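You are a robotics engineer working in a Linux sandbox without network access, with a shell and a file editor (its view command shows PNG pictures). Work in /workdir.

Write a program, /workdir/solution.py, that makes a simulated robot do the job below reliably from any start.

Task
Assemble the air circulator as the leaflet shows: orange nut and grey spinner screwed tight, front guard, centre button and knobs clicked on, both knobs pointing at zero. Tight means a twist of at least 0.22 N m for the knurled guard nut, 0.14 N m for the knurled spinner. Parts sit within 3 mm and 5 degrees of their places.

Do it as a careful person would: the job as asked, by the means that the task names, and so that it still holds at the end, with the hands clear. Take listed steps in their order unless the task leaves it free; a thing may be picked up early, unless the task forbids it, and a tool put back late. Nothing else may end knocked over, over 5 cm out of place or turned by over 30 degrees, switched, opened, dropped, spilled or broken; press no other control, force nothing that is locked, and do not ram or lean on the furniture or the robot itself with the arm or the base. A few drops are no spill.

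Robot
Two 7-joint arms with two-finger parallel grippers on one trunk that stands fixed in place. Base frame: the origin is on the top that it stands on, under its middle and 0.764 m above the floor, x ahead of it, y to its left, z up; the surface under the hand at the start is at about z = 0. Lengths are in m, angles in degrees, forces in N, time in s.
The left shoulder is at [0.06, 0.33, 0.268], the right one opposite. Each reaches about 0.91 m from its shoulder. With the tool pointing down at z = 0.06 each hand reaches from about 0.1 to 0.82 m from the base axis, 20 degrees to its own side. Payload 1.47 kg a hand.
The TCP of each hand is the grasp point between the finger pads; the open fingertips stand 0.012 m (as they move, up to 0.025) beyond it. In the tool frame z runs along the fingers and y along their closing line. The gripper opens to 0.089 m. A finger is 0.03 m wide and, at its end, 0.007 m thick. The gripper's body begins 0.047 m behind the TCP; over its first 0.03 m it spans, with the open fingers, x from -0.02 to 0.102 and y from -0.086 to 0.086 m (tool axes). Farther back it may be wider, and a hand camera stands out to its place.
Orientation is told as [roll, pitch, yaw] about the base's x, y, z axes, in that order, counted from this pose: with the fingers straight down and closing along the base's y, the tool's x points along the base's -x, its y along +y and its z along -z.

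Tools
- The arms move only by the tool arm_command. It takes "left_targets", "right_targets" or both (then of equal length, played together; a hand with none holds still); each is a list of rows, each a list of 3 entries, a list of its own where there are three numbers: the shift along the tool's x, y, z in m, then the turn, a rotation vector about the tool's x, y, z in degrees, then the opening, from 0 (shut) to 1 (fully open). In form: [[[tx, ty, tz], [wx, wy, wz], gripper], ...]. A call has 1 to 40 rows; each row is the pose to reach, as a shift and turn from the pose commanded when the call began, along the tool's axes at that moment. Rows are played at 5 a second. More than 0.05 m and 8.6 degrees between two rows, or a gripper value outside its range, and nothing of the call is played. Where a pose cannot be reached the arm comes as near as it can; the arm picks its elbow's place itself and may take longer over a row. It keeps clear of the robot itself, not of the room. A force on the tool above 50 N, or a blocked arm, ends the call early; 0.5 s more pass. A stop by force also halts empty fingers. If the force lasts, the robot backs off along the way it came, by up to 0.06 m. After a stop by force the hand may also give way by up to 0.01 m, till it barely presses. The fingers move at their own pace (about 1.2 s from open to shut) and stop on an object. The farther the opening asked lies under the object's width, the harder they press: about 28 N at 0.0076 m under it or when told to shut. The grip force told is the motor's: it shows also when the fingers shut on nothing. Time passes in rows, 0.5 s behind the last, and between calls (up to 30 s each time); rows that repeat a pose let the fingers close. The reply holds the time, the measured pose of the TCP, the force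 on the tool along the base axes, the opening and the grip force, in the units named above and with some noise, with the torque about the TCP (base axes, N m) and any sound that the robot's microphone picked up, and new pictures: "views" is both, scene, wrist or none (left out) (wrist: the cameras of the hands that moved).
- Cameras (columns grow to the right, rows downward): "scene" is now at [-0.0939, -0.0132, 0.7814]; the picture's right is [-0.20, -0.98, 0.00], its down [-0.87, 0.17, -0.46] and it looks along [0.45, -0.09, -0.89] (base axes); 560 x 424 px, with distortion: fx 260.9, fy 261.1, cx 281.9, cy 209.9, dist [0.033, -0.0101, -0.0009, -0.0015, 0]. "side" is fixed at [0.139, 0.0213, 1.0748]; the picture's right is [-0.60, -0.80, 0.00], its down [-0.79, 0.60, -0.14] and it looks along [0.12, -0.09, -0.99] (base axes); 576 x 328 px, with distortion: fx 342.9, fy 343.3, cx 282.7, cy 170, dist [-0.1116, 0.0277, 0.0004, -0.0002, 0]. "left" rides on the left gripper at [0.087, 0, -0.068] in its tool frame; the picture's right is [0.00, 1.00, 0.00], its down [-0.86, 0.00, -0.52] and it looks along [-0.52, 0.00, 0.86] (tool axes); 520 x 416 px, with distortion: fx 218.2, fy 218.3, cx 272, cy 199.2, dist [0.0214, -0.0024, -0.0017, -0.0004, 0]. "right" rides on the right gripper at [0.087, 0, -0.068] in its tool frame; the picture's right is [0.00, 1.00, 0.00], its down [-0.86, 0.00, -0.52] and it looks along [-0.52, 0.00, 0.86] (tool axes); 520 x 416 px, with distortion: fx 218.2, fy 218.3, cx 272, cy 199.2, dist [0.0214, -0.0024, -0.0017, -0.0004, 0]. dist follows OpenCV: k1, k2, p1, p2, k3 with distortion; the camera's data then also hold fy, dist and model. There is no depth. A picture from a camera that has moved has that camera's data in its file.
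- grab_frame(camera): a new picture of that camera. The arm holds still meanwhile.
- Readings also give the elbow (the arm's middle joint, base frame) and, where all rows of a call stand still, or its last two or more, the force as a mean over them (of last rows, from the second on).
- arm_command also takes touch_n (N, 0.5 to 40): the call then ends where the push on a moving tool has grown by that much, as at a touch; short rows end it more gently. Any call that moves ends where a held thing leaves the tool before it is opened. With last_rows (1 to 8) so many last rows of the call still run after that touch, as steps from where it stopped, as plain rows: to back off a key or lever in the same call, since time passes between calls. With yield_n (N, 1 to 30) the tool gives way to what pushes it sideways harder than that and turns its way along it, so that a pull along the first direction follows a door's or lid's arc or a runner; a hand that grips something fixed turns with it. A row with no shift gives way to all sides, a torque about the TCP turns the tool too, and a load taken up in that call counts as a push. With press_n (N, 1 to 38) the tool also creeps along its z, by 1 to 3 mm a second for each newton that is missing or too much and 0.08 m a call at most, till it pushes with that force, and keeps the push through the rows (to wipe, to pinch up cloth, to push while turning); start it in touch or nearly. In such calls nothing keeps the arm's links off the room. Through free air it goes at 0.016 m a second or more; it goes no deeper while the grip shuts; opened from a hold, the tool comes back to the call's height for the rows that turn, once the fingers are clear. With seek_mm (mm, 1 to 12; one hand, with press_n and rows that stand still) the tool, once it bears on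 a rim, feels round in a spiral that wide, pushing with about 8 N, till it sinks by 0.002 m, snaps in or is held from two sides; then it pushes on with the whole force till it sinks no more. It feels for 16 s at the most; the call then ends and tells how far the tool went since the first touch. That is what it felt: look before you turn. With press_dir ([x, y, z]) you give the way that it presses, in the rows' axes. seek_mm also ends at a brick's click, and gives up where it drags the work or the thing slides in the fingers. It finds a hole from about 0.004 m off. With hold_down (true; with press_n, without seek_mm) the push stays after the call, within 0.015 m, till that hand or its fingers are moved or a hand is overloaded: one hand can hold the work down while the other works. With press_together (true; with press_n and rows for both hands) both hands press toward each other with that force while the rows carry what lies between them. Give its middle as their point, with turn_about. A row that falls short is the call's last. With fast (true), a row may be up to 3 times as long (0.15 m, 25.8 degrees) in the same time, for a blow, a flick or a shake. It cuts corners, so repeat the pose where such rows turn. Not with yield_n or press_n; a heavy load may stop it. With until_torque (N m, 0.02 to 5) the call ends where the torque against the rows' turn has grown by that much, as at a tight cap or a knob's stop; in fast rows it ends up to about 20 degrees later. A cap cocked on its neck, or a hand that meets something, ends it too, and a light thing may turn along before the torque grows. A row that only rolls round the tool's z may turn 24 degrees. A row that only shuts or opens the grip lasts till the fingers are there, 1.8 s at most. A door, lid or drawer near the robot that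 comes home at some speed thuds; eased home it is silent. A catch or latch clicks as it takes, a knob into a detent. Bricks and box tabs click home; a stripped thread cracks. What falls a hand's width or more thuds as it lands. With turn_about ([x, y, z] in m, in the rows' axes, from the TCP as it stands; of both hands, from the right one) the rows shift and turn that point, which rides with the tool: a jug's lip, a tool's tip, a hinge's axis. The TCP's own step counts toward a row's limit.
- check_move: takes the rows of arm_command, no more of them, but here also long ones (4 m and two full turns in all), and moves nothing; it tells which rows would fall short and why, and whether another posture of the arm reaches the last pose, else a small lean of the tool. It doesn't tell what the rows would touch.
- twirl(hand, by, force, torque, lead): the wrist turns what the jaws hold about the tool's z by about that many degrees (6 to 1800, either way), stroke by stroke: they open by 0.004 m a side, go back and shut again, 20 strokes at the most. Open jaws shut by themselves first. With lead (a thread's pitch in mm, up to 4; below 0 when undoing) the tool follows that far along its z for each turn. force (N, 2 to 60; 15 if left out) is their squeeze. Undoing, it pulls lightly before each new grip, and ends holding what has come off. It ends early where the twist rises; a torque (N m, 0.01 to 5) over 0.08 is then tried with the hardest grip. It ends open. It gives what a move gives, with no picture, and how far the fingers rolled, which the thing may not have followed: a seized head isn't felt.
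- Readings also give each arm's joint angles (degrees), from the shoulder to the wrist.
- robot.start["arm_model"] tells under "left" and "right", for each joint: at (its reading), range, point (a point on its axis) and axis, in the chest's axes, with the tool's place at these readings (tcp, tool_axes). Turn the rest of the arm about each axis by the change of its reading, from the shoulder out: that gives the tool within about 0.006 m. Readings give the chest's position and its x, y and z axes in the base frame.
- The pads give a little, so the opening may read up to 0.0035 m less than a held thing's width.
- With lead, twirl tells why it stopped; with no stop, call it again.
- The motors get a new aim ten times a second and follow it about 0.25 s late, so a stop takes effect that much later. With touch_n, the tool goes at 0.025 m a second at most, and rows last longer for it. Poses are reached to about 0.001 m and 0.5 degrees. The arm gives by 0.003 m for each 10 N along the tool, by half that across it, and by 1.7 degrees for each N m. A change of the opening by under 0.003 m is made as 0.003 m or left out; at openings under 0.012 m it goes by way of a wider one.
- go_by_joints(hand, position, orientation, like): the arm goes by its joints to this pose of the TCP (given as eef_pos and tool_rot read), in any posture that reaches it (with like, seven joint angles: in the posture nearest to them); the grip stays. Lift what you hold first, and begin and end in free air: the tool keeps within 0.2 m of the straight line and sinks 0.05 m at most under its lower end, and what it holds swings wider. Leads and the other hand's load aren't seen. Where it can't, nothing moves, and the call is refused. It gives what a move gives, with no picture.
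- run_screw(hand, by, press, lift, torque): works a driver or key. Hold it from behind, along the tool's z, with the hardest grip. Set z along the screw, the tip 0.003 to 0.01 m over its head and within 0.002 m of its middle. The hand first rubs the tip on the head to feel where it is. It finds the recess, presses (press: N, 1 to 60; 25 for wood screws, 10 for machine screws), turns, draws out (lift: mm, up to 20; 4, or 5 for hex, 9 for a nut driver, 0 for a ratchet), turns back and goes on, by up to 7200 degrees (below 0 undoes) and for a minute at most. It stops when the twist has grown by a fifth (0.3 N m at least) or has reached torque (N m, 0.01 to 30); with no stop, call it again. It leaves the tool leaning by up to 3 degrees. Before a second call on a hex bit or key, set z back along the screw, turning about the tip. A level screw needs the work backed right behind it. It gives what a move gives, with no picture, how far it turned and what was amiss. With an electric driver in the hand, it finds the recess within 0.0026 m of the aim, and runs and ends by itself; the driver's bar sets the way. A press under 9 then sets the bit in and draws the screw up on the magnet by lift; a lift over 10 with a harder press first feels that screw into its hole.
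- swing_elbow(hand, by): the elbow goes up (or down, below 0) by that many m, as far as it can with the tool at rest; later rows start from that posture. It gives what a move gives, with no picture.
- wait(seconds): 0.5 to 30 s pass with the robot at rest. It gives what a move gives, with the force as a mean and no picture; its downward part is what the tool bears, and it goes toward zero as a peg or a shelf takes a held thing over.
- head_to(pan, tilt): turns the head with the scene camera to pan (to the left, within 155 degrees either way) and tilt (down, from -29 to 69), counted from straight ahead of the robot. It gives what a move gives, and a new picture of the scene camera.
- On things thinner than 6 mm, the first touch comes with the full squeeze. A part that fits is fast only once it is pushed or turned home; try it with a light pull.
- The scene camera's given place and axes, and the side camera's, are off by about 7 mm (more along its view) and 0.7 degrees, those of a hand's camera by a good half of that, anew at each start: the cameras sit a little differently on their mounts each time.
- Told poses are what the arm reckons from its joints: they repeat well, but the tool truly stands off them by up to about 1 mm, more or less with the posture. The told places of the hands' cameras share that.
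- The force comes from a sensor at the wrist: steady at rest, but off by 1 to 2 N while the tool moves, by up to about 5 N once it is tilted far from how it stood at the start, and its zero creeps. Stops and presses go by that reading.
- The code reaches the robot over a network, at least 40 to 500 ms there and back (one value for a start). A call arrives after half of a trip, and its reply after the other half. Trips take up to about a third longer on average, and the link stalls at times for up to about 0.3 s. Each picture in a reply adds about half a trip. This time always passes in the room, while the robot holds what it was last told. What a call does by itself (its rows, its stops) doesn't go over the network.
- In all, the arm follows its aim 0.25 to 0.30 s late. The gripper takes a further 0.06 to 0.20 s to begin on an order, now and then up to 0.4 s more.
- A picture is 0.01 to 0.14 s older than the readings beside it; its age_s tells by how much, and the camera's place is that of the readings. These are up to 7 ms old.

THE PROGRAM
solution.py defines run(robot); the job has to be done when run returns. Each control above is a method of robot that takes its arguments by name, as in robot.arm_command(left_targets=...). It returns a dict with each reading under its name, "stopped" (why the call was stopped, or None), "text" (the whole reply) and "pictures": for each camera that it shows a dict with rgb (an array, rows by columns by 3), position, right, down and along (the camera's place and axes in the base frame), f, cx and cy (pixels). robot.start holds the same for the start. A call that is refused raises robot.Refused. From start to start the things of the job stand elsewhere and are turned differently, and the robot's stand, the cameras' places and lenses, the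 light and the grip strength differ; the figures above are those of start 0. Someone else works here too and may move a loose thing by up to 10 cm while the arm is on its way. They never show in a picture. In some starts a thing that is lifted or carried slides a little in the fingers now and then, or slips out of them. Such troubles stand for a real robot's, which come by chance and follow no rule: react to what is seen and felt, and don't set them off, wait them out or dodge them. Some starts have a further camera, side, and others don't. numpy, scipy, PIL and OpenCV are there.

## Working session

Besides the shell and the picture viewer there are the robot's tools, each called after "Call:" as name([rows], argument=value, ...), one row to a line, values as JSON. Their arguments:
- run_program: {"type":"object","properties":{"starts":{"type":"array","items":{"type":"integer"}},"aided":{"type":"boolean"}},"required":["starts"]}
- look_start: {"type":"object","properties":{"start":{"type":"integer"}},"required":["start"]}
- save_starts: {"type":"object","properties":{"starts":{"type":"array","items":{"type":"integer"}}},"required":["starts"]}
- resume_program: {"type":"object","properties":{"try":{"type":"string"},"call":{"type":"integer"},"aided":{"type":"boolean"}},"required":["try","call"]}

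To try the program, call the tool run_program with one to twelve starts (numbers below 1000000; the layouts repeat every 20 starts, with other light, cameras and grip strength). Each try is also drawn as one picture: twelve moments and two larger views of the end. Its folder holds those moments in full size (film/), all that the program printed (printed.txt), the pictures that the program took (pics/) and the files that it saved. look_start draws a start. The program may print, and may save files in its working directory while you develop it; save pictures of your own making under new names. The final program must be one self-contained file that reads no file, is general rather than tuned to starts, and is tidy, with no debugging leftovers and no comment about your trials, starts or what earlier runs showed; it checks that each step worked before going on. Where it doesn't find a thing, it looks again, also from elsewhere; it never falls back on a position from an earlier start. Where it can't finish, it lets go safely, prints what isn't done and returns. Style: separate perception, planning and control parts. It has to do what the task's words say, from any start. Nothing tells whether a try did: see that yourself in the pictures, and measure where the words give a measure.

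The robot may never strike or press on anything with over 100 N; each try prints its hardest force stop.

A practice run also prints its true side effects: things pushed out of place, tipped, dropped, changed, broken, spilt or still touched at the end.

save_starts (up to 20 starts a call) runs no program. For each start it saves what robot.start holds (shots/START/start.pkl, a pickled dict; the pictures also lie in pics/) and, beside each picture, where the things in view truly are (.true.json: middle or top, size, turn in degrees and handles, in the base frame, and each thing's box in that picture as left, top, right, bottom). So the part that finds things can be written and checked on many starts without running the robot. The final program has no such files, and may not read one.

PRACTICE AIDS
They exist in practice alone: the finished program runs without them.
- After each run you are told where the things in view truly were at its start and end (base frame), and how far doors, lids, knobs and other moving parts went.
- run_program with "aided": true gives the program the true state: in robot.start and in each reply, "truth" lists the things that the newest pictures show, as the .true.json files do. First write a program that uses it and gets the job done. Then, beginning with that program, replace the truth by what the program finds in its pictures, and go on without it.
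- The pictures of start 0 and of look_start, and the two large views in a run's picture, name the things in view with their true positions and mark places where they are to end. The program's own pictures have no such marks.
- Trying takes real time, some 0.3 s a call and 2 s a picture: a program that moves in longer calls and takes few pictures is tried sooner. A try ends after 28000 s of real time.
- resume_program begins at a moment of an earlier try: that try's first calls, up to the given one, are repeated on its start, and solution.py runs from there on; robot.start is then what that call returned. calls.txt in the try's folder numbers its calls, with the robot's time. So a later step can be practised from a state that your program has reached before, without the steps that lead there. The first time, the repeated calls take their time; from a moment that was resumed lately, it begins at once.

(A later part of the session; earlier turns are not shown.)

```bash
cd /workdir; cat src/34_stray.py src/44_planner.py
```

```text
def blob_map(view, looks, grid, cell):
    """How much it looks, at each point of a level grid, like a blob of the part's colour that stands out."""
    pixels, (inner, outer) = view.project(grid), looks.radii
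    colour, seen, tones = (view.sample(image, pixels) for image in (
        view.map(looks.edges[0].colour), view.clear, view.map("tones")))
    disc, ring = ring_kernel((0.0, inner), cell), ring_kernel((outer, outer + 0.007), cell)
    contrast = np.linalg.norm(cv2.filter2D(tones, -1, disc) - cv2.filter2D(tones, -1, ring), axis=2)
    alone = 1.0 - 0.6 * cv2.filter2D(colour, -1, ring)
    return cv2.filter2D(colour * seen, -1, disc) * alone * np.tanh(contrast / 0.3)


def blobs(views, part, area, count):
    """The points over an area, at any height, round which most views show a blob like this part."""
    cell = max(0.003, part.looks.radii[0] / 8)
    grid = np.array([area.grid(cell) + z * UP for z in np.arange(0.0, 0.21, 0.007)])
    best = np.array([np.sort([blob_map(view, part.looks, layer, cell) for view in views], 0)[-3:] for layer in grid])
    score = best.mean(1) * (best[:, -2] > 0.2)
    points = []
    while len(points) < count and score.max() > 0.0:
        peak = np.unravel_index(score.argmax(), score.shape)
        near = np.linalg.norm((grid - grid[peak]) * (1.0, 1.0, 0.4), axis=3) < part.looks.radii[1]
        points.append(grid[near & (score > 0.95 * score[peak])].mean(0))
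        score[near] = 0.0
    return points


def silhouettes(view, profile, feet, axes, count):
    """For each place of a body of rings, its outline in the picture as a polygon."""
    ray = feet.mean(0) - view.origin
    across = np.cross(view.axes[:, 1], ray)
    angles = np.linspace(0.0, 2 * np.pi, count, endpoint=False)[:, None]
    normals = normalised(np.cos(angles) * across + np.sin(angles) * np.cross(normalised(ray), across))
    along = (axes @ normals.T)[..., None]
    radii, heights = np.array(profile).T
    ring = (along * heights + np.sqrt(1.0 - along ** 2) * radii).argmax(2)[..., None]
    spokes = normalised(normals - along * axes[:, None])
    return view.project(feet[:, None] + heights[ring] * axes[:, None] + radii[ring] * spokes)


def evenly(polygons):
    """The same polygons, with their corners spread evenly round them."""
    count, size = polygons.shape[:2]
    loops, starts = np.concatenate([polygons, polygons[:, :1]], 1), 2.0 * np.arange(count)[:, None]
    runs = np.cumsum(np.linalg.norm(np.diff(loops, axis=1, prepend=loops[:, :1]), axis=2), 1)
    runs = starts + runs / np.maximum(runs[:, -1:], 1e-9)
    return np.dstack([np.interp(starts + np.arange(size) / size, runs.ravel(), loops[..., k].ravel()) for k in (0, 1)])


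def edge_match(view, part, feet, axes, blur):
    """For each place, the lengths of the part's edges that show within some pixels, and that should show."""
    layers = np.dstack([view.map("tones"), view.clear])
    matched, expected = np.zeros((2, len(feet)))
    for edge in part.looks.edges:
        corners = evenly(silhouettes(view, edge.profile, feet, axes, int(16 + 500 * edge.profile[0][0])))
        sides = np.roll(corners, -1, 1) - corners
        middles, step = corners + sides / 2, blur * normalised(sides)[..., ::-1] * (1, -1)
        inside, outside = (view.sample(layers, middles + way) for way in (-step, step))
        if edge.kind == "bore":
            shows = ramp((outside - inside)[..., :3].mean(2), 0.03, 0.3)
            facing = ramp(edge.face * np.sum(normalised(view.origin - feet) * axes, 1), 0.1, 0.4)
        else:
            body = middles + (1.5 if edge.kind == "hole" else -1.5) * step
            shows = (np.tanh(np.linalg.norm((inside - outside)[..., :3], axis=2) / 0.3)
                     * (0.2 + 0.8 * view.sample(view.map(edge.colour), body)))
            facing = ramp(edge.face * axes[:, 2], 0.3, 0.8) if edge.face else 1.0
        length = np.linalg.norm(sides, axis=2) * inside[..., 3] * outside[..., 3]
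        matched += facing * edge.weight * np.sum(length * shows, 1)
        expected += facing * edge.weight * length.sum(1)
    return np.array([matched, expected]) * view.pixel_size(feet.mean(0))


def laid_down(part, middles, axes, ground):
    """These places of a part, each changed to the nearest way in which it can rest on flat ground."""
    upward = np.round(axes[:, 2] / 1.3) if part.small else np.sign(axes[:, 2])
    level = normalised(axes * (1.0, 1.0, 0.0)) + 0.07 * UP
    heights = np.array([part.radius, part.looks.middle, part.height - part.looks.middle])[upward.astype(int)]
    return (np.column_stack([middles[:, :2], ground + heights]),
            normalised(np.where(upward[:, None], upward[:, None] * UP, level)))


def examine(views, part, point, ground=None):
    """The place of a part near this point, at rest on the ground or else in any attitude, by a random search."""
    random = np.random.default_rng(0)
    middles, axes = np.tile(point, (100, 1)), normalised(random.normal(size=(100, 3)))
    for spread in np.geomspace(1.0, 0.05, 12):
        middles, axes = (np.vstack([best] + [best + random.normal(0.0, size * spread, best.shape) for _ in range(19)])
                         for best, size in ((middles, 0.005), (axes, 0.3)))
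        axes = normalised(axes)
        if ground is not None:
            middles, axes = laid_down(part, middles, axes, ground)
        feet = middles - part.looks.middle * axes
        matched, expected = sum(edge_match(view, part, feet, axes, 1.0 + 3.0 * spread) for view in views)
        ranks = np.argsort(0.4 * expected - matched)
        kinds = np.unique(np.round(2.0 * axes[ranks]), axis=0, return_index=True)[1]
        best = ranks[np.union1d(np.arange(30), np.sort(kinds)[:30])]
        middles, axes = middles[best], axes[best]
    return Place(feet[best[0]], 0.0, Rotation.align_vectors(axes[:1], [UP])[0],
                 float(matched[best[0]] / max(expected[best[0]], 8 * part.radius)))


@dataclass(frozen=True)
class Grip:
    """How a part sits in the hand as it is put down."""
    part: Part
    lean: float
    foot: np.ndarray      # from the TCP to the point under the part, with x along the heading
    turn: float = 0.0     # the part's yaw, counted from the heading
    tilt: float = 0.0     # its tilt toward the heading
    swing: float = 0.0    # by how much more it and the hand are tilted as it is picked up

    @classmethod
    def nominal(cls, part, lean, side=0.0, along=None, tilt=0.0):
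        """The grip with the part's axis crossing the fingertips at this distance from their middle."""
        along, slope = 0.005 * np.sign(lean) if along is None else along, np.sin(np.radians(lean))
        fingers = Pose(np.zeros(3), 0.0, lean).axes @ [along, 0.0, fingertip(part.width)]
        height = part.tips + 0.015 * abs(slope) - along * slope
        return cls(part, lean, fingers + [0.0, side * part.rim_grip, -height], tilt=tilt)

    @classmethod
    def shared(cls, part, tilt=0.0):
        """The grip on a part, upright or upside down, that leaves the lower half of its side to the other hand."""
        grip, tips = cls.nominal(part, 0.0, tilt=tilt), part.height - part.wall / 2 if tilt else part.wall / 2
        return replace(grip, foot=grip.foot - max(tips - part.tips, 0.0) * UP)

    @classmethod
    def turning(cls, part, first, last):
        """The grip that turns a part from its side toward upright as the hand goes from one lean to another.

        It is as deep as the fingertips clear the ground before and after. The part tips the last bit by itself.
        """
        def depth(lean):
            return fingertip(part.width) * unit(lean)[0] + 0.015 * abs(unit(lean)[1]) + 0.002

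        swing = first - last
        tilt = np.sign(swing) * 90.0 - swing
        before, after = part.half_height(tilt + swing) - depth(first), part.half_height(tilt) - depth(last)
        along = (after * unit(swing)[0] - before) / unit(swing)[1]
        return cls(part, last, np.array([along, 0.0, -depth(last)]), tilt=tilt, swing=swing)

    @property
    def settles(self):
        """The tilt with which the part comes to rest once it is let go."""
        return 90.0 * round(self.tilt / 90.0)

    def taken(self, pose, place):
        """The grip that comes about on an upright part with the hand in this pose; the jaws centre it between them."""
        along, _, height = about_z(-pose.heading) @ (place.position - pose.position)
        return replace(self, lean=pose.lean, foot=np.array([along, self.foot[1], height]),
                       turn=wrap(place.yaw - pose.heading))

    def pose(self, foot, heading):
        return Pose(foot - about_z(heading) @ self.foot, heading, self.lean)

    def pose_on(self, place, heading):
        """The pose that takes the part where and as it lies."""
        part, swing = self.part, wrap(place.tilt_toward(heading) - self.tilt)
        if part.small:
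            point, from_foot = part.height / 2 * UP, part.half_height(self.tilt) * UP
        else:
            point = from_foot = np.array([0.0, -self.foot[1], part.tips])
        held = place.position + place.tip.apply(about_z(heading) @ point)
        return Pose(held - tipping(swing, heading).apply(about_z(heading) @ (self.foot + from_foot)),
                    heading, self.lean + swing)

    def misfit(self, place, heading):
        """What speaks against taking the part at this heading: the jaws would have to twist it."""
        sideways = np.degrees(np.arcsin(np.clip(abs(place.axes[:, 2] @ unit(heading + 90.0)), 0.0, 1.0)))
        beyond = wrap(place.tilt_toward(heading) - self.tilt - self.swing)
        fits = sideways < (35.0 if self.part.small else 15.0) and abs(beyond) < (25.0 if self.swing else 60.0)
        return (sideways / 15.0) ** 2 if fits else np.inf

    def place(self, pose):
        return Place(pose.position + about_z(pose.heading) @ self.foot, pose.heading + self.turn)

    def points(self):
        """The part's hull, in the tool frame."""
        hull = tipping(self.tilt, 0.0).apply(self.part.hull() - self.part.height / 2 * UP)
        return (hull + self.part.half_height(self.tilt) * UP + self.foot) @ Pose(np.zeros(3), 0.0, self.lean).axes


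@dataclass(frozen=True)
class Plan:
    arm: Arm
    grip: Grip
    opening: float
    pick_heading: float
    put_heading: float
    cost: float


@cache
def empty_hand_points(opening):
    return np.vstack([block_points(faces, 0.0105 if faces[0][0] > 0.0 else 0.016)
                      for faces in finger_blocks(opening) + BODY_BLOCKS[1:]])


def hand_points(opening, grip=None):
    return empty_hand_points(opening) if grip is None else np.vstack([empty_hand_points(opening), grip.points()])


def clearance(poses, points, solids, shifts=np.zeros((1, 1, 3)), enough=0.025):
    """For each pose, and over these shifts of it, the least distance from tool points to solids."""
    cloud = np.array([pose.position + points @ pose.axes.T for pose in poses])[:, None] + shifts[:, :, None]
    cloud = cloud.reshape(len(poses), -1, 3)
    room = np.full(len(poses), enough)
    middle = cloud.mean((0, 1))
    spread = np.linalg.norm((cloud - middle)[..., :2], axis=2).max()
    heights = cloud[..., 2].min(0)
    for solid in solids:
        if solid.level_gap(middle) < spread + enough:
            room = np.minimum(room, solid.distance(cloud[:, heights < solid.top + enough]).min(1, initial=enough))
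    return room


class Planner:
    """Chooses the hand, the grip and the headings with which a part is taken and put."""

    HEADINGS = np.arange(0.0, 360.0, 10.0)
    LEANS = (0.0, 7.0, -7.0, 13.0, -13.0, 19.0, -19.0, 26.0, -26.0)
    STEEP_LEANS = (33.0, -35.0, -45.0, -57.0)    # as far as the camera and the body clear the ground

    def __init__(self, arms, scene):
        self.arms, self.scene = arms, scene

    def reachable(self, arm, poses, solids=()):
        """Whether the arm gets to each pose, with the hand and the forearm clear of the robot and of these solids."""
        joints, fine = arm.solve(poses)
        tcp, tool, links, _ = arm.forward(joints)
        camera, back, wrist, elbow = tcp + 0.1 * tool[..., 0], tcp - 0.25 * tool[..., 2], links[:, 5], links[:, 3]
        other = next(other for other in self.arms if other is not arm)
        for points, column, room in ((tcp, other.base, 0.25), (camera, other.base, 0.19), (back, other.base, 0.2),
                                     (camera, arm.base, 0.14), (back, HEAD_COLUMN, 0.15)):
            fine &= np.linalg.norm((points - column)[:, :2], axis=1) > room
        for solid in solids:
            fine &= solid.distance(np.linspace(wrist, elbow, 6)).min(0) > 0.055
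        return fine

    def costs(self, arm, poses, opening, solids, along_tool):
        """What speaks against each pose and the way to it; infinite where it cannot be used."""
        ways = np.array([-pose.axes[:, 2] if along_tool else UP for pose in poses])
        steep = any(pose.steep for pose in poses)
        above = [arm.righted(pose.shifted(0.10 * way), share)
                 for share in ((0.0, 0.5, 1.0) if steep else (0.0,)) for pose, way in zip(poses, ways)]
        reached = self.reachable(arm, poses + above, solids if steep else ())
        usable = np.flatnonzero(reached.reshape(-1, len(poses)).all(0))
        costs = np.full(len(poses), np.inf)
        if len(usable):
            points = hand_points(opening)
            lowest = min(pose.position[2] + (points @ pose.axes[2]).min() for pose in poses)
            shifts = (ways[usable, None] * np.array([[0.0], [0.025], [0.06], [0.10], [0.10]])
                      + np.outer([0.0, 0.0, 0.0, 0.0, 0.06], UP))
            higher = [solid for solid in solids if solid.top > lowest]
            room = clearance([poses[k] for k in usable], points, higher, shifts)
            roll = np.array([arm.roll(poses[k]) for k in usable])
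            snags = np.array([sum(map(poses[k].resembles, self.scene.snags)) for k in usable])
            stretch = max(arm.radius(poses[0].position) - 0.5, 0.0)
            cost = 3.0 * ramp(room, 0.02, 0.0) ** 2 + 0.2 * (roll / 90.0) ** 2 + 8.0 * stretch + 2.0 * snags
            costs[usable] = np.where(room > 0.0025, cost, np.inf)
        return costs

    def pick_costs(self, arm, grip, place, opening, solids):
        """For each heading, what speaks against picking a part up with this grip."""
        poses = [grip.pose_on(place, heading) for heading in self.HEADINGS]
        costs = np.array([grip.misfit(place, pose.heading) if -66.0 < pose.lean < 38.0 else np.inf for pose in poses])
        fitting = np.flatnonzero(np.isfinite(costs))
        if len(fitting):
            costs[fitting] += self.costs(arm, [poses[k] for k in fitting], opening, solids, True)
        return costs

    def put_costs(self, arm, grip, foot, solids, turn=0.0):
        """For each heading, turned by this much, what speaks against putting a part down with this grip."""
        return self.costs(arm, [grip.pose(foot, heading + turn) for heading in self.HEADINGS],
                          grip.part.width + 0.016, solids, False)

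    @staticmethod
    def burden(lean):
        return 0.0 if lean == 0 else 0.6 + abs(lean) / 15.0

    def mounting(self, item, place=None):
        """The plan that takes an item from its place to the stand as it will be by its turn, or None."""
        place, part, best = place or item.place, item.part, None
        solids, seat = self.scene.solids(item, ahead=True), self.scene.target(item, part.seat)
        turn = wrap(self.scene.stand.yaw - place.yaw) if part is KNOB else 0.0
        for lean, arm, side in product(self.LEANS[:1] if part.lead else self.LEANS, self.arms, part.sides):
            if best is not None and best.cost <= self.burden(lean):
                break
            grip = Grip.nominal(part, lean, side)
            picks = self.pick_costs(arm, grip, place, part.opening, solids)
            if np.isfinite(picks).any():
                puts = self.put_costs(arm, grip, seat, solids, turn)
                pick, put = [(picks + puts).argmin()] * 2 if part is KNOB else (picks.argmin(), puts.argmin())
                cost = self.burden(lean) + picks[pick] + puts[put]
                if cost < (np.inf if best is None else best.cost):
                    best = Plan(arm, grip, part.opening, self.HEADINGS[pick], self.HEADINGS[put] + turn, cost)
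        return best

    def passing(self, item, place):
        """The plan to pick up an item that rests upside down, so as to pass it to the other hand; or None."""
        if place.tilt < 175.0 or not item.part.small:
            return None
        grip, opening, solids = Grip.shared(item.part, 180.0), item.part.opening, self.scene.solids(item)
        arm, costs = min(((arm, self.pick_costs(arm, grip, place, opening, solids)) for arm in self.arms),
                         key=lambda option: option[1].min())
        plan = Plan(arm, grip, opening, self.HEADINGS[costs.argmin()], None, costs.min())
        return plan if np.isfinite(plan.cost) else None

    @staticmethod
    def quarter_turns(part):
        return [Grip.turning(part, 33.0, -35.0), Grip.turning(part, -35.0, 33.0)]

    def grips(self, item):
        """The grips for an item as it lies, each with what speaks against it, the handiest first."""
        part = item.part
        tilt = 90.0 * round(item.place.tilt / 90.0) if part.small else 0.0
        grips = [(0.0, grip) for grip in self.quarter_turns(part)] if tilt == 90 else []
        leans = self.LEANS + self.STEEP_LEANS[:1 if part.rim_grip else None]
        for lean, side, way in product(leans, part.sides, (1.0, -1.0) if tilt == 90 else (1.0,)):
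            usual = 0.005 * np.sign(lean)
            for along in sorted({usual, 0.0, 0.010, -0.010}):
                if along * lean >= 0.0 and (abs(lean) < 30.0 or abs(along) > 0.005):
                    grips.append((self.burden(lean) + 50.0 * abs(along) + 200.0 * max(abs(usual) - abs(along), 0.0)
                                  + 15.0 * bool(tilt), Grip.nominal(part, lean, side, along, way * tilt)))
            if part.small and 0.0 < abs(lean) < (15.0 if tilt else 10.0):    # for a part that lies against a wall
                grips.append((20.0, Grip.nominal(part, lean, side, -0.013 * np.sign(lean), way * tilt)))
        return sorted(grips, key=lambda option: option[0])

    def picks(self, item, opening, solids):
        """The better ways to pick an item up as it lies, as plans that lack the heading to put it down with."""
        plans = []
        for (burden, grip), arm in product(self.grips(item), self.arms):
            if len(plans) > 3 and burden > plans[0].cost + 1.0 and not plans[0].grip.swing:
                break
            costs = burden + self.pick_costs(arm, grip, item.place, opening, solids)
            if np.isfinite(costs.min()):
                plans.append(Plan(arm, grip, opening, self.HEADINGS[costs.argmin()], None, costs.min()))
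                plans.sort(key=lambda plan: plan.cost)
        return plans[:8]

    def strokes(self, part, spots, solids):
        """The arms and grips that can turn a part from its side and put it upright on one of these spots."""
        return [(arm, grip) for arm, grip in product(self.arms, self.quarter_turns(part))
                if any(np.isfinite(self.put_costs(arm, grip, spot, solids)).any() for spot in spots)]

    def turning_costs(self, strokes, tilt, spot, solids):
        """For each heading with which a part is put down on its side, what speaks against turning it upright."""
        costs = np.full(len(self.HEADINGS), np.inf)
        for arm, grip in strokes:
            poses = [grip.pose_on(grip.part.laid(spot, grip.tilt + grip.swing, heading), heading)
                     for heading in self.HEADINGS]
            picks = self.costs(arm, poses, grip.part.opening, solids, True)
            costs = np.minimum(costs, np.roll(picks, len(picks) // 2 if grip.swing * tilt < 0 else 0))
        return costs

    def free_spots(self, item, near, count=5, apart=0.035):
        """Spots on the board with room for the part and the fingers, and away from strays; the handiest first."""
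        part, scene = item.part, self.scene
        spots = scene.board.grown(-0.7 * part.radius - 0.015).grid(0.01).reshape(-1, 3)
        from_edge = scene.board.inset(spots) - part.radius
        room = np.min([solid.level_gap(spots) for solid in scene.solids(item, ahead=True)], 0) - part.radius
        for other in scene.items:
            if other is not item and (other.lost or other.astray):
                room = np.minimum(room, np.linalg.norm((spots - other.middle)[:, :2], axis=1)
                                  - other.part.radius - part.radius - 0.04)
        from_bases = np.min([np.linalg.norm((spots - arm.base)[:, :2], axis=1) for arm in self.arms], 0)
        from_shaft = np.linalg.norm(spots - scene.stand.position, axis=1)
        cost = (np.linalg.norm(spots - at_height(near, BOARD_TOP), axis=1) + 0.4 * ramp(room, 0.04, 0.0)
                + ramp(from_bases, 0.25, 0.19) + 0.5 * ramp(from_shaft, 0.18, 0.12) + ramp(from_edge, 0.02, -0.01))
        chosen = []
        for index in np.argsort(cost):
            if room[index] > 0.008 and all(level_distance(spots[index], spot) > apart for spot in chosen):
                chosen.append(spots[index])
                if len(chosen) == count:
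                    break
        return chosen

    def spots_for(self, item):
        """Free spots near an item, and some all over the board."""
        return self.free_spots(item, item.place.position) + self.free_spots(item, item.place.position, 10, 0.08)[1:]

    def relocation(self, item):
        """For an item that lies awkwardly: how awkward a better spot would be, a plan and that spot; or None."""
        part, solids, options = item.part, self.scene.solids(item), []
        bottom = item.place.to_base(part.hull())[:, 2].min()
        higher = [solid for solid in solids if solid.top > bottom + 0.005]
        openings = (part.opening, part.width + 0.009, part.width + 0.005)
        picks = next(filter(None, (self.picks(item, opening, higher) for opening in openings)), [])
        spots = self.spots_for(item)
        strokes = cache(lambda: self.strokes(part, spots, solids))
        for spot in spots:
            plans, turning = [], cache(lambda tilt: self.turning_costs(strokes(), tilt, spot, solids))
            for pick in picks:
                if plans and pick.cost > min(plan.cost for plan in plans):
                    break
                costs = pick.cost + self.put_costs(pick.arm, pick.grip, spot, solids)
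                if abs(pick.grip.settles) == 90:
                    costs += turning(pick.grip.settles)
                if np.isfinite(costs.min()):
                    plans.append(replace(pick, put_heading=self.HEADINGS[costs.argmin()], cost=costs.min()))
            if not plans:
                continue
            plan = min(plans, key=lambda plan: plan.cost)
            laid = part.laid(spot, plan.grip.settles, 0.0, item.place.yaw + plan.put_heading - plan.pick_heading)
            onward = self.passing(item, laid) or plan if plan.grip.settles else self.mounting(item, laid)
            options.append((10.0 if onward is None else onward.cost, plan, spot))
            if options[-1][0] < 1.2 or len(options) > 5 and min(option[0] for option in options) < 15.0:
                break
        return min(options, key=lambda option: option[0], default=None)

    def setting_down(self, arm, grip, item):
        """A free spot on the board for a held item and the hand's heading there, or None."""
        solids, options = self.scene.solids(item), []
        for spot in self.spots_for(item):
            costs = self.put_costs(arm, grip, spot, solids)
            options.append((costs.min(), spot, self.HEADINGS[costs.argmin()]))
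            if costs.min() < 1.0:
                break
        cost, *option = min(options, key=lambda option: option[0], default=(np.inf,))
        return option if np.isfinite(cost) else None

    @staticmethod
    def meeting(arm, grip):
        """The pose in which this arm holds a part out to the other hand, above all that is on the board."""
        side = np.sign(arm.base[1])
        place = grip.part.laid(np.array([0.38, 0.0, 0.32]), grip.tilt + 4.0 * side - 90.0, -90.0 * side)
        return grip.pose_on(place, -90.0 * side)

    def push(self, arm, item, heading):
        """A pose, near this heading, in which the shut fingertips bear on the middle of an item's top.

        A loose knob may creep round under flat fingertips, so it gets their edge.
        """
        top, solids = self.scene.target(item, item.part.rests + item.part.click_top), self.scene.solids(item)
        for lean in sorted(self.LEANS, key=lambda lean: abs(abs(lean) - (15.0 if item.part is KNOB else 0.0))):
            lowest_edge = np.array([0.013 * np.sign(lean), 0.0, fingertip(0.0)])
            poses = [Pose(top, heading + turn, lean) for turn in self.HEADINGS]
            poses = [pose.shifted(-pose.axes @ lowest_edge) for pose in poses]
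            costs = self.costs(arm, poses, 0.0, solids, False) + np.abs(wrap(self.HEADINGS)) / 60.0
            if np.isfinite(costs.min()):
                return poses[costs.argmin()]
        return None

    def transit_height(self, poses, points, solids, lowest):
        """The lowest height of the TCP, from this one up, at which it passes through these poses in the clear."""
        ground = BOARD_TOP + 0.015 - min((points @ pose.axes[2]).min() for pose in poses)
        for z in np.arange(max(lowest, ground), 0.42, 0.015):
            if clearance([pose.at(z) for pose in poses], points, solids).min() > 0.024:
                return z
        return 0.42

    def low_way(self, poses, points, solids):
        """Level stretches through these poses, each as its last pose: first upward, then downward, and all low."""
        lowest = min(poses[0].position[2], poses[-1].position[2])
        needed = [self.transit_height(pair, points, solids, lowest) for pair in zip(poses, poses[1:])]
        needed[0], needed[-1] = max(needed[0], poses[0].position[2]), max(needed[-1], poses[-1].position[2])
        heights = np.minimum(np.maximum.accumulate(needed), np.maximum.accumulate(needed[::-1])[::-1])
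        stretches = []
        for pose, z in zip(poses[1:], heights):
            if not stretches or np.ptp([z] + [passed.position[2] for passed in stretches[-1]]) > 0.02:
                stretches.append([])
            stretches[-1].append(pose.at(z))
        return [stretch[-1].at(max(pose.position[2] for pose in stretch)) for stretch in stretches]

    def way_out(self, pose, points, solids):
        """The first pose, going back along the tool, from which the way straight up is no tighter."""
        upward = np.outer(np.arange(0.0, 0.16, 0.02), UP)[None]
        for back in (0.0, 0.03, 0.06):
            out = pose.backed(back)
            if clearance([out], points, solids, upward)[0] > min(0.008, 0.9 * clearance([out], points, solids)[0]):
                return out
        return pose.backed(0.10)

    def viewpoint(self, arm, point, roll):
        """A pose over this point, or as near to it as the arm gets upright."""
        azimuth = arm.azimuth(point)
        shifts = sorted(np.arange(-0.3, 0.31, 0.02), key=abs)
        poses = [Pose(point + shift * unit(azimuth), azimuth + roll) for shift in shifts]
        fine = self.reachable(arm, poses) & [0.22 < arm.radius(pose.position) < 0.58 for pose in poses]
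        return poses[fine.argmax()]
```

```bash
cd /workdir; cat lg.sh; ls runs | tail -15; cat src/15_gripper.py; cat dev/hooks.py; cat dev/t_reloc.py
```

```text
# usage: lg.sh START [pattern] ; latest log of that start
D=$(ls -d runs/*_start$1 | sort | tail -1); echo $D
if [ -n "$2" ]; then grep -nE "$2" $D/log.txt | cut -c1-${3:-200}; else cut -c1-200 $D/log.txt; fi
074_start619
074_start620
074_start621
074_start622
074_start623
075_start704
075_start705
075_start706
075_start707
075_start708
075_start709
075_start710
075_start711
075_start713
075_start715


# The gripper, in the tool frame.

FULL_OPENING = 0.089


def fingertip(opening):
    """How far the fingertips stand beyond the TCP; they swing on an arc as they shut."""
    return 0.055 * np.sqrt(1.0 - ((opening / 2 - 0.009) / 0.055) ** 2) - 0.030


# Blocks that enclose it, each as two end faces (z, x from, x to, y from, y to): the palm, the body,
# the wrist, the box on its back, the camera and the camera's rod.
BODY_BLOCKS = [((-0.047, -0.022, 0.022, -0.046, 0.046), (-0.075, -0.036, 0.036, -0.050, 0.050)),
               ((-0.075, -0.032, 0.032, -0.052, 0.052), (-0.200, -0.040, 0.040, -0.052, 0.052)),
               ((-0.200, -0.060, 0.060, -0.060, 0.060), (-0.300, -0.075, 0.075, -0.075, 0.075)),
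               ((-0.082, -0.059, -0.030, -0.018, 0.018), (-0.122, -0.059, -0.030, -0.018, 0.018)),
               ((-0.060, 0.076, 0.102, -0.015, 0.015), (-0.105, 0.076, 0.114, -0.015, 0.015)),
               ((-0.090, 0.070, 0.090, -0.007, 0.007), (-0.130, 0.035, 0.055, -0.007, 0.007))]


def finger_blocks(opening):
    """The blocks of the palm and the fingers, which are those that the hand's camera sees."""
    inner, tip = opening / 2, fingertip(opening)
    blocks = BODY_BLOCKS[:1]
    for side in (-1, 1):
        faces = [(z, -half, half, side * inner, side * (inner + thick)) for z, half, thick in
                 ((tip, 0.015, 0.007), (tip - 0.030, 0.016, 0.013), (tip - 0.050, 0.017, 0.040),
                  (-0.076, 0.017, 0.043))]
        blocks += zip(faces, faces[1:])
    return blocks


def block_points(block, spacing=1.0):
    """Points on the skin of a block."""
    def steps(start, end):
        return np.linspace(start, end, int(abs(np.subtract(end, start)).max() / spacing) + 2)

    points = []
    for layer, (z, x0, x1, y0, y1) in enumerate(steps(*block)):
        points += [(x, y, z) for x in steps(x0, x1) for y in steps(y0, y1)
                   if layer == 0 or x in (x0, x1) or y in (y0, y1)]
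    return np.array(points)


# ---- development hooks ----
import pickle, sys, time, traceback, os
INJECT = {'spinner': 1.0}; UNTIL = 'spinner'
class _Enough(Exception): pass
FLIP = set()
np.set_printoptions(precision=4, suppress=True, linewidth=220)
_LOG = open('log.txt', 'w'); _N = [0, 0]; _CUR = {}
def log(*a): print(*a, file=_LOG, flush=True)
_print = print
def print(*a, **k):
    _print(*a, **k)
    if 'file' not in k: log('>>>', *a)
_NAMES = set(dir(Assembly)) | {'find', 'look_round', 'shows_seated', 'calibrate', 'inspect_stand', 'locate', 'board_view', 'park', 'travel', 'feel', 'press', 'ease', 'bear_on'}
_NAMES -= {'run', 'advance'}
def _where():
    f = sys._getframe(2); names = []; it = None
    while f:
        n = f.f_code.co_name
        if n in _NAMES: names.append(n)
        if it is None and hasattr(f.f_locals.get('item'), 'part'): it = f.f_locals['item']
        f = f.f_back
    return (it.part.name.split()[0] if it else '-'), '.'.join(names[::-1][-3:])
_call = Hand.call
def call(self, tool, may_stop=False, **kw):
    w = _where(); _N[0] += 1
    try: return _call(self, tool, may_stop, **kw)
    except Refusal as e:
        log('   REFUSED', tool, e); raise
    finally:
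        r = self.reading; rows = kw.get(self.side + '_targets')
        extra = [l[:110] for l in r['text'].split('\n') if not l.startswith(('clock', 'left_', 'right_', 'chest', 'head pan', 'left joints', 'right joints', 'taken', 'truth', 'stops so far'))]
        p = self.pose
        log(f"{r['clock']:6.1f} {self.side[0]} {w[0]}:{w[1]} {tool[:6]}{len(rows) if rows else ''}", kw.get('press_n', ''), p.position, f"h{p.heading:.1f} l{p.lean:.1f} F{self.read('contact_force').round(1)} Mz{self.read('moment')[2]} g{self.gap} q3 {self.read('joint angles')[2]:.0f}", *extra)
Hand.call = call
class _Spy:
    def __init__(s, robot): s.r = robot; s.last = None; s.n = 0
    def __getattr__(s, k):
        f = getattr(s.r, k)
        if k in ('start', 'Refused'): return f
        def g(**kw):
            s.n += 1; r = f(**kw)
            if k == 'grab_frame': s.last = r
            return r
        return g
_look = Hand.look
def look(self):
    v = _look(self); w = _where(); _N[1] += 1
    d = dict(v.picture); d.update(hand=self.side, tcp=self.position, axes=self.axes, gap=self.gap, truth=self.robot.last.get('truth'), mount=self.mount.copy(),
                                  grip=None if self.grip is None else (self.grip.part.name, self.grip.lean, self.grip.foot, self.grip.turn), wood=v.wood)
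    d['state'] = _state()
    name = f'{_N[1]:03d}_{w[0]}_{w[1].split(".")[-1]}.pkl'; pickle.dump(d, open(name, 'wb')); v.truth = d['truth']; _CUR['view'] = v
    for t in v.truth or []: _CUR.setdefault('truth', {})[t['name']] = t
    t = ''
    if self.grip is not None and d['truth']:
        T = _truth(self.grip.part, self.grip.place(self.pose).position)
        if T: t = f'held est-true {(self.grip.place(self.pose).position - T[0].position) * 1e3} tilt {T[1]} yaw {wrap(self.grip.place(self.pose).yaw - T[0].yaw):.1f}'
    log('       look', name, t); return v
Hand.look = look
def _pl(p): return None if p is None else (p.position, p.yaw, p.tip.as_quat(), p.quality)
def _state():
    job = _JOB[0]; sc = job.scene
    return dict(stand=_pl(sc.stand), board=sc.board and (_pl(sc.board.place), sc.board.half), start={k: v for k, v in _JOB[1].items() if k != 'pictures'},
                held=None if sc.held is None else sc.items.index(sc.held), working=job.place.hands.index(job.place.working),
                items=[(_pl(i.place), i.lost, i.astray, i.turns, i.mounted) for i in sc.items], moves=[i.moves for i in sc.items],
                hands=[(h.mount.copy(), h.wood, h.opening) for h in job.place.hands])
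def _unpl(p): return None if p is None else Place(p[0], p[1], Rotation.from_quat(p[2]), p[3])
def _restore(sc, st):
    sc.stand = _unpl(st['stand']); sc.board = Area(_unpl(st['board'][0]), st['board'][1]); sc.held = None if st['held'] is None else sc.items[st['held']]
    for i, s in zip(sc.items, st['items']): i.place = _unpl(s[0]); i.lost, i.astray, i.turns, i.mounted = s[1:]
_KEY = {'stand': 'motor', 'knob': 'knob', 'rear guard': 'rear fan', 'guard nut': 'nut', 'rotor': 'rotor', 'spinner': 'spinner', 'front guard': 'front fan', 'centre button': 'button'}
def _truth(part, near):
    out = []
    for t in _CUR['view'].truth or []:
        if _KEY[part.name] in t['name']:
            y = t['yaw'] + 90; c = np.array(t['centre'])
            if part.name == 'stand': c = c + 0.038 * unit(y)
            if part.name == 'rotor': c = c + about_z(y) @ [0.0031, 0.0037, 0]
            out.append((Place(at_height(c, t['foot_top_z'][0]), y), t['tilt'], np.array(t['centre'])))
    return min(out, key=lambda p: level_distance(p[0].position, near), default=None)
def _report(tag, part, p):
    if p is None: return log('       ', tag, 'NONE')
    T = _truth(part, p.position)
    log('       ', tag, p.position, f'yaw {p.yaw:.1f} q{p.quality:.2f}', f'err {((p.position - T[0].position) * 1e3).round(1)} {wrap(p.yaw - T[0].yaw):.1f} tilt {T[1]}' if T else '')
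def _stray(tag, part, p):
    c = p.to_base(part.height / 2 * UP); T = _truth(part, c)
    log('       ', tag, part.name, c, f'tilt {p.tilt:.0f} toward {bearing(p.axes[:, 2]):.0f} q{p.quality:.2f}', f'err {((c - T[2]) * 1e3).round(1)} true tilt {T[1]}' if T else 'not in view')
def _wrap(cls, name, after):
    f = getattr(cls, name)
    def g(self, *a, **k):
        r = f(self, *a, **k); after(self, r, *a); return r
    g.__name__ = name; setattr(cls, name, g)
_examine = examine
def examine(views, part, *a):
    p = _examine(views, part, *a); _stray('EXAMINE', part, p); return p
_wrap(Workplace, 'locate', lambda s, r, hand, item, *a: _report('locate', item.part, r))
_wrap(Workplace, 'inspect_stand', lambda s, r, *a: _report('stand', STAND, s.scene.stand))
_wrap(Workplace, 'find', lambda s, r, item, *a: _stray(f'FOUND lost {item.lost} astray {item.astray}', item.part, item.place))
_wrap(Workplace, 'shows_seated', lambda s, r, *a: log('        seated', r))
_wrap(Workplace, 'calibrate', lambda s, r, hand: (_report('calibrated', STAND, s.scene.stand), log('        mount', hand.mount, r)))
_wrap(Workplace, 'identify', lambda s, r, *a: log('        items', [(i.part.name[:5], None if i.place is None else (i.place.position[:2].round(3).tolist(), round(i.place.quality, 2))) for i in s.scene.loose()]))
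def _plan(p): return None if p is None else f'{p.arm.side} lean {p.grip.lean} swing {p.grip.swing} tilt {p.grip.tilt} open {p.opening:.3f} pick {p.pick_heading:.0f} put {p.put_heading:.0f} cost {p.cost:.1f}'
_wrap(Assembly, 'make_handy', lambda s, r, item: log('        PLAN', item.part.name, _plan(r)))
_wrap(Planner, 'passing', lambda s, r, item, place: r and log('        PASS', item.part.name, place.position, r.arm.side, r.pick_heading, r.cost))
_wrap(Planner, 'relocation', lambda s, r, item: log('        RELOC', item.part.name, r and (round(r[0], 1), _plan(r[1]), r[2])))
_put_on = Assembly.put_on
def put_on(self, hand, item, heading):
    if item.part in (KNOB, FRONT_GUARD): hand.look()
    return _put_on(self, hand, item, heading)
Assembly.put_on = put_on
_wrap(Assembly, 'close_on', lambda s, r, hand, *a: hand.look())
_advance = Assembly.advance
def advance(self, loose):
    n = self.place.robot.n; pickle.dump(_state(), open(f'state_{n}.pkl', 'wb')); log('        STATE', n)
    if n > 1150: raise _Enough('too long')
    return _advance(self, loose)
Assembly.advance = advance
_travel = Workplace.travel
def travel(self, hand, goal):
    name = hand.grip and hand.grip.part.name
    if INJECT.get(name, 0) > 0 and sys._getframe(1).f_code.co_name == 'mount':
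        rng = _JOB[2]; chance = INJECT[name]; INJECT[name] -= 1
        if rng.uniform() < chance:
            poses = [hand.pose] + hand.arm.path(hand.pose, goal); ends = self.planner.low_way(poses, *self.outfit(hand))
            p = poses[min(int(rng.uniform(0.7, 1.1) * len(poses)), len(poses) - 1)]
            p = p.at(self.planner.transit_height([p], *self.outfit(hand), 0.0) + rng.uniform(0, 0.04))
            p = replace(p, lean=float(np.clip(p.lean + rng.uniform(-15, 15), -26, 26))).shifted(0.015 * UP)
            _travel(self, hand, p); log('        INJECT', name)
            grip = hand.grip; hand.open(grip.part.width + 0.01); hand.shut(); hand.dropped_at = grip.place(hand.pose)
            raise Slip(f'the {name} was dropped on purpose')
    return _travel(self, hand, goal)
Workplace.travel = travel
_JOB = []
_mount = Assembly.mount
def mount(self, item, plan):
    if item.part.name in FLIP:
        part = item.part; g = Grip.shared(part); solids = self.scene.solids(item)
        arm, costs = min(((a, self.planner.pick_costs(a, g, item.place, part.opening, solids)) for a in self.planner.arms), key=lambda o: o[1].min())
        if not np.isfinite(costs.min()):
            o = self.planner.relocation(item); self.relocate(item, *o[1:]); return
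        FLIP.remove(part.name); log('        FLIP', part.name); shared = Grip.shared; Grip.shared = lambda p: shared(p, 180.0)
        try: self.turn_over(item, Plan(arm, g, part.opening, Planner.HEADINGS[costs.argmin()], None, 0))
        finally: Grip.shared = shared
        if part is not NUT: item.place = Place(at_height(item.place.position, BOARD_TOP))
        item.lost = True; log('        FLIPPED', part.name); return
    _mount(self, item, plan)
    if item.part.name == UNTIL: raise _Enough('far enough')
Assembly.mount = mount
_init = Assembly.__init__
def init(self, robot):
    if robot.start['clock'] < 5:
        _JOB.extend([self, robot.start, np.random.default_rng(int(abs(robot.start['left_eef_pos'][0]) * 1e4) + int(robot.start['pictures']['scene']['rgb'].sum()))]); return _init(self, robot)
    name = min(os.listdir('/workdir/dev/states'), key=lambda t: abs(float(t) - robot.start['clock'])); log('RESUME', name, robot.start['clock'])
    st = pickle.load(open('/workdir/dev/states/' + name, 'rb')); now = robot.start; robot.start = st['start']
    _JOB.extend([self, st['start'], np.random.default_rng(int(time.time()))]); _init(self, robot); _restore(self.scene, st)
    self.place.working = self.place.hands[st['working']]; self.place.prepare = lambda: None
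    for h, s in zip(self.place.hands, st['hands']): h.mount, h.wood, h.opening = s; h.reading = now
    robot.n = st['n']; INJECT.clear(); FLIP.clear(); globals()['UNTIL'] = st.get('until')
Assembly.__init__ = init
_run = run
def run(robot):
    t0 = time.process_time(); t1 = time.time()
    try: _run(_Spy(robot))
    except _Enough as e: print('ENOUGH', e)
    except Exception: log(traceback.format_exc()); raise
    finally: _print('cpu %.0f real %.0f calls %d looks %d' % (time.process_time() - t0, time.time() - t1, *_N))
# usage: t_reloc.py RUN STATE ITEM [x y z tilt toward] : why a relocation fails
_a=__import__('sys').argv; __name__='x'; exec(open('dev/t_find.py').read())
st=pickle.load(open(f'runs/{_a[1]}/state_{_a[2]}.pkl','rb')); W=workplace(st); sc=W.scene; P=W.planner; item=sc.items[int(_a[3])]; part=item.part; item.astray=True; item.lost=False
def pl(p): return None if p is None else f'{p.arm.side} lean {p.grip.lean} swing {p.grip.swing} tilt {p.grip.tilt} open {p.opening:.3f} pick {p.pick_heading:.0f} put {p.put_heading} cost {p.cost:.1f}'
print(part.name,item.place.position*1e3,item.place.tilt,'stand',sc.stand.position*1e3,sc.stand.yaw,'board',sc.board.place.position*1e3,sc.board.place.yaw)
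solids=sc.solids(item); bottom = item.place.to_base(part.hull())[:, 2].min(); higher = [s for s in solids if s.top > bottom + 0.005]
for o in (part.opening,part.width+0.009): print(o,[pl(p) for p in P.picks(item,o,higher)][:3])
print('spots',np.array(P.spots_for(item))*1e3)
r=P.relocation(item); print(r and (r[0],pl(r[1]),r[2]*1e3)); b=sc.blocker(item); print('blocker',b and b.part.name)
```

```bash
cd /workdir; for s in 713 715; do sh lg.sh $s 'FOUND|RELOC|Mishap|STATE|spinner:.*close_on arm_co1 |   stand |look .*close_on' 200 | tail -42; done
```

```text
439:        stand [ 0.4018 -0.1991  0.009 ] yaw -3.5 q0.73 err [ 1.9 -0.5  0. ] 0.5 tilt 0
460:        stand [ 0.4016 -0.1993  0.009 ] yaw -3.5 q1.00 err [ 1.7 -0.7  0. ] 0.5 tilt 0
476:        stand [ 0.4016 -0.1992  0.009 ] yaw -3.5 q0.60 err [ 1.7 -0.5  0. ] 0.5 tilt 0
477:        STATE 419
481:        stand [ 0.4017 -0.1992  0.009 ] yaw -3.5 q0.65 err [ 1.8 -0.5  0. ] 0.5 tilt 0
492: 725.6 r spinner:mount.grasp.close_on arm_co1  [ 0.3104 -0.3544  0.0395] h-9.7 l0.3 F[-0.8 -0.4  0.4] Mz-0.03 g0.0297 q3 0
506:>>> Mishap: the spinner was dropped on purpose.
508:        STATE 443
546:        FOUND lost False astray True spinner [ 0.3601 -0.2493  0.1356] tilt 168 toward -59 q0.80 err [ 0.1 -1.3  1.6] true tilt 170
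548:        RELOC spinner (np.float64(0.0), 'right lean 13.0 swing 0.0 tilt 180.0 open 0.055 pick 310 put 320 cost 22.9', array([ 0.3192, -0.3546,  0.009 ]))
553: 791.9 r spinner:relocate.grasp.close_on arm_co1  [ 0.367  -0.2607  0.1618] h-50.3 l1.5 F[-6.  -4.4  3.6] Mz0.06 g0.0312 q3 1
562:>>> Mishap: the spinner is caught.
563:        STATE 475
599:        FOUND lost False astray True spinner [ 0.3568 -0.2459  0.1336] tilt 170 toward -62 q0.77 err [ 0.8 -0.9  0.6] true tilt 173
600:        RELOC spinner None
602:        RELOC rotor (np.float64(0.0), 'right lean 0.0 swing 0.0 tilt 0.0 open 0.060 pick 20 put 40 cost 0.0', array([ 0.3889, -0.0089,  0.009 ]))
622:        STATE 511
648:        FOUND lost False astray False rotor [ 0.3886 -0.0107  0.022 ] tilt 0 toward 0 q0.91 err [ 4.6  2.3 -0. ] true tilt 0
649:        STATE 530
685:        FOUND lost False astray True spinner [ 0.3581 -0.2387  0.1135] tilt 175 toward 20 q0.83 err [2.1 0.3 1.5] true tilt 180
687:        RELOC spinner (np.float64(0.0), 'right lean 26.0 swing 0.0 tilt 180.0 open 0.055 pick 300 put 80 cost 20.0', array([ 0.2213, -0.1336,  0.009 ]))
693: 950.6 r spinner:relocate.grasp.close_on arm_co1  [ 0.361  -0.243   0.1391] h-59.1 l25.1 F[-4.1 -1.2  3.6] Mz0.39 g0.0312 q3 4
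699:>>> Mishap: the spinner is caught.
700:        STATE 558
738:        FOUND lost False astray True spinner [ 0.3597 -0.2347  0.1133] tilt 173 toward -110 q0.85 err [ 0.7 -0.7  1.3] true tilt 180
740:        RELOC spinner (np.float64(0.0), 'right lean 0.0 swing 0.0 tilt 180.0 open 0.055 pick 310 put 0 cost 17.1', array([ 0.3093, -0.3445,  0.009 ]))
745:1007.0 r spinner:relocate.grasp.close_on arm_co1  [ 0.3583 -0.2351  0.1331] h-50.5 l-3.6 F[-3.4 -4.6  2.2] Mz-0.2 g0.0323 q3 2
752:>>> Mishap: the spinner is caught.
753:        STATE 588
790:        FOUND lost False astray True spinner [ 0.3618 -0.2361  0.1119] tilt 171 toward -157 q0.86 err [ 0.8 -1.1 -0.1] true tilt 180
792:        RELOC spinner (np.float64(0.0), 'right lean 0.0 swing 0.0 tilt 180.0 open 0.055 pick 130 put 340 cost 17.3', array([ 0.3193, -0.3446,  0.009 ]))
799:1067.1 r spinner:relocate.grasp.close_on arm_co1  [ 0.3616 -0.2383  0.1316] h129.2 l-2.8 F[-3.6 -3.5  2.6] Mz-0.19 g0.0328 q3 0
804:>>> Mishap: the spinner is caught.
805:        STATE 617
842:        FOUND lost False astray True spinner [ 0.3626 -0.2366  0.1127] tilt 175 toward -104 q0.86 err [ 1.6 -0.6  0.7] true tilt 180
849:1120.2 r spinner:turn_over.grasp.close_on arm_co1  [ 0.3639 -0.2378  0.1432] h-21.1 l-1.0 F[ 2.5 -2.8  1.3] Mz-0.47 g0.0352 q3 1
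856:>>> Mishap: the spinner is caught.
857:        STATE 647
894:        FOUND lost False astray True spinner [ 0.3664 -0.2374  0.1128] tilt 169 toward -10 q0.86 err [ 2.4 -0.4  0.8] true tilt 180
896:        RELOC spinner (np.float64(0.0), 'right lean 0.0 swing 0.0 tilt 180.0 open 0.055 pick 0 put 0 cost 17.2', array([ 0.3193, -0.3446,  0.009 ]))
902:1177.4 r spinner:relocate.grasp.close_on arm_co1  [ 0.3538 -0.239   0.1313] h-0.3 l-11.0 F[ 1.  -3.7  1.6] Mz-0.3 g0.0343 q3 0
907:>>> Mishap: the spinner is caught.
471:        STATE 403
509:        FOUND lost False astray True spinner [ 0.3135 -0.1277  0.1147] tilt 168 toward -21 q0.82 err [0.5 0.3 2.7] true tilt 180
510:        RELOC spinner None
512:        RELOC rotor (np.float64(0.0), 'right lean 0.0 swing 0.0 tilt 0.0 open 0.060 pick 30 put 50 cost 0.0', array([0.3599, 0.0559, 0.009 ]))
523:>>> Mishap: the rotor is caught.
524:        STATE 432
555:        FOUND lost False astray True rotor [ 0.3754 -0.1348  0.131 ] tilt 0 toward 0 q0.00 err [3.4 0.2 0. ] true tilt 0
556:        RELOC rotor (np.float64(0.0), 'right lean 0.0 swing 0.0 tilt 0.0 open 0.060 pick 60 put 50 cost 0.0', array([0.3599, 0.0559, 0.009 ]))
567:>>> Mishap: the rotor is caught.
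568:        STATE 460
601:        FOUND lost False astray True rotor [ 0.3752 -0.1348  0.131 ] tilt 0 toward 0 q0.00 err [3.2 0.2 0. ] true tilt 0
602:        RELOC rotor (np.float64(0.0), 'right lean 0.0 swing 0.0 tilt 0.0 open 0.060 pick 0 put 50 cost 0.0', array([0.3599, 0.0559, 0.009 ]))
622:        STATE 497
646:        FOUND lost False astray False rotor [0.3595 0.0565 0.022 ] tilt 0 toward 0 q0.93 err [ 1.5  3.5 -0. ] true tilt 0
647:        STATE 516
649:        RELOC spinner (np.float64(0.0), 'right lean 0.0 swing 0.0 tilt 180.0 open 0.055 pick 110 put 60 cost 18.2', array([ 0.2435, -0.0005,  0.009 ]))
656:1103.0 r spinner:relocate.grasp.close_on arm_co1  [ 0.3074 -0.1169  0.1339] h109.3 l8.3 F[-6.6 -3.8  4.8] Mz-0.32 g0.0352 q3 -2
665:>>> Mishap: the spinner is caught.
666:        STATE 531
703:        FOUND lost False astray True spinner [ 0.3144 -0.1299  0.1131] tilt 175 toward 104 q0.85 err [-0.6  0.1  1.1] true tilt 180
709:1168.2 r spinner:turn_over.grasp.close_on arm_co1  [ 0.3132 -0.1311  0.1421] h80.8 l-4.4 F[-2.9  3.5  0.5] Mz0.33 g0.0335 q3 1
714:>>> Mishap: the spinner is caught.
715:        STATE 558
752:        FOUND lost False astray True spinner [ 0.3157 -0.1285  0.1131] tilt 171 toward -62 q0.84 err [-0.3 -0.5  1.1] true tilt 180
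754:        RELOC spinner (np.float64(0.0), 'right lean 0.0 swing 0.0 tilt 180.0 open 0.055 pick 80 put 60 cost 17.3', array([ 0.2435, -0.0005,  0.009 ]))
759:1230.0 r spinner:relocate.grasp.close_on arm_co1  [ 0.3165 -0.1252  0.1336] h80.3 l7.3 F[0.7 1.8 1.5] Mz0.22 g0.0325 q3 1
766:>>> Mishap: the spinner is caught.
767:        STATE 587
804:        FOUND lost False astray True spinner [ 0.3169 -0.127   0.114 ] tilt 168 toward 36 q0.85 err [-0.1 -0.   2. ] true tilt 180
806:        RELOC spinner (np.float64(0.0), 'right lean 0.0 swing 0.0 tilt 180.0 open 0.055 pick 50 put 70 cost 17.5', array([ 0.2535, -0.0105,  0.009 ]))
812:1297.0 r spinner:relocate.grasp.close_on arm_co1  [ 0.308  -0.1364  0.1322] h50.7 l-11.6 F[-2.2  4.   0.7] Mz0.38 g0.0348 q3 1
817:>>> Mishap: the spinner is caught.
818:        STATE 615
856:        FOUND lost False astray True spinner [ 0.3186 -0.1291  0.1144] tilt 171 toward -77 q0.84 err [-0.4 -1.1  2.4] true tilt 180
858:        RELOC spinner (np.float64(0.0), 'left lean 0.0 swing 0.0 tilt 180.0 open 0.055 pick 250 put 270 cost 17.5', array([ 0.2535, -0.0205,  0.009 ]))
879:1389.7 l spinner:relocate.grasp.close_on arm_co1  [ 0.3175 -0.1258  0.1349] h-109.6 l-7.9 F[-3.5  1.9  2.4] Mz0.21 g0.0328 q3 18
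888:>>> Mishap: the spinner is caught.
889:        STATE 663
940:        FOUND lost False astray True spinner [ 0.319  -0.129   0.1131] tilt 172 toward -24 q0.88 err [-0.  -0.   1.1] true tilt 180
942:        RELOC spinner (np.float64(0.0), 'left lean 0.0 swing 0.0 tilt 180.0 open 0.055 pick 220 put 270 cost 17.8', array([ 0.2535, -0.0205,  0.009 ]))
963:1509.9 l spinner:relocate.grasp.close_on arm_co1  [ 0.3091 -0.134   0.1331] h-139.1 l3.7 F[-3.6  4.3  3.8] Mz0.34 g0.0315 q3 -0
968:>>> Mishap: the spinner is caught.
```

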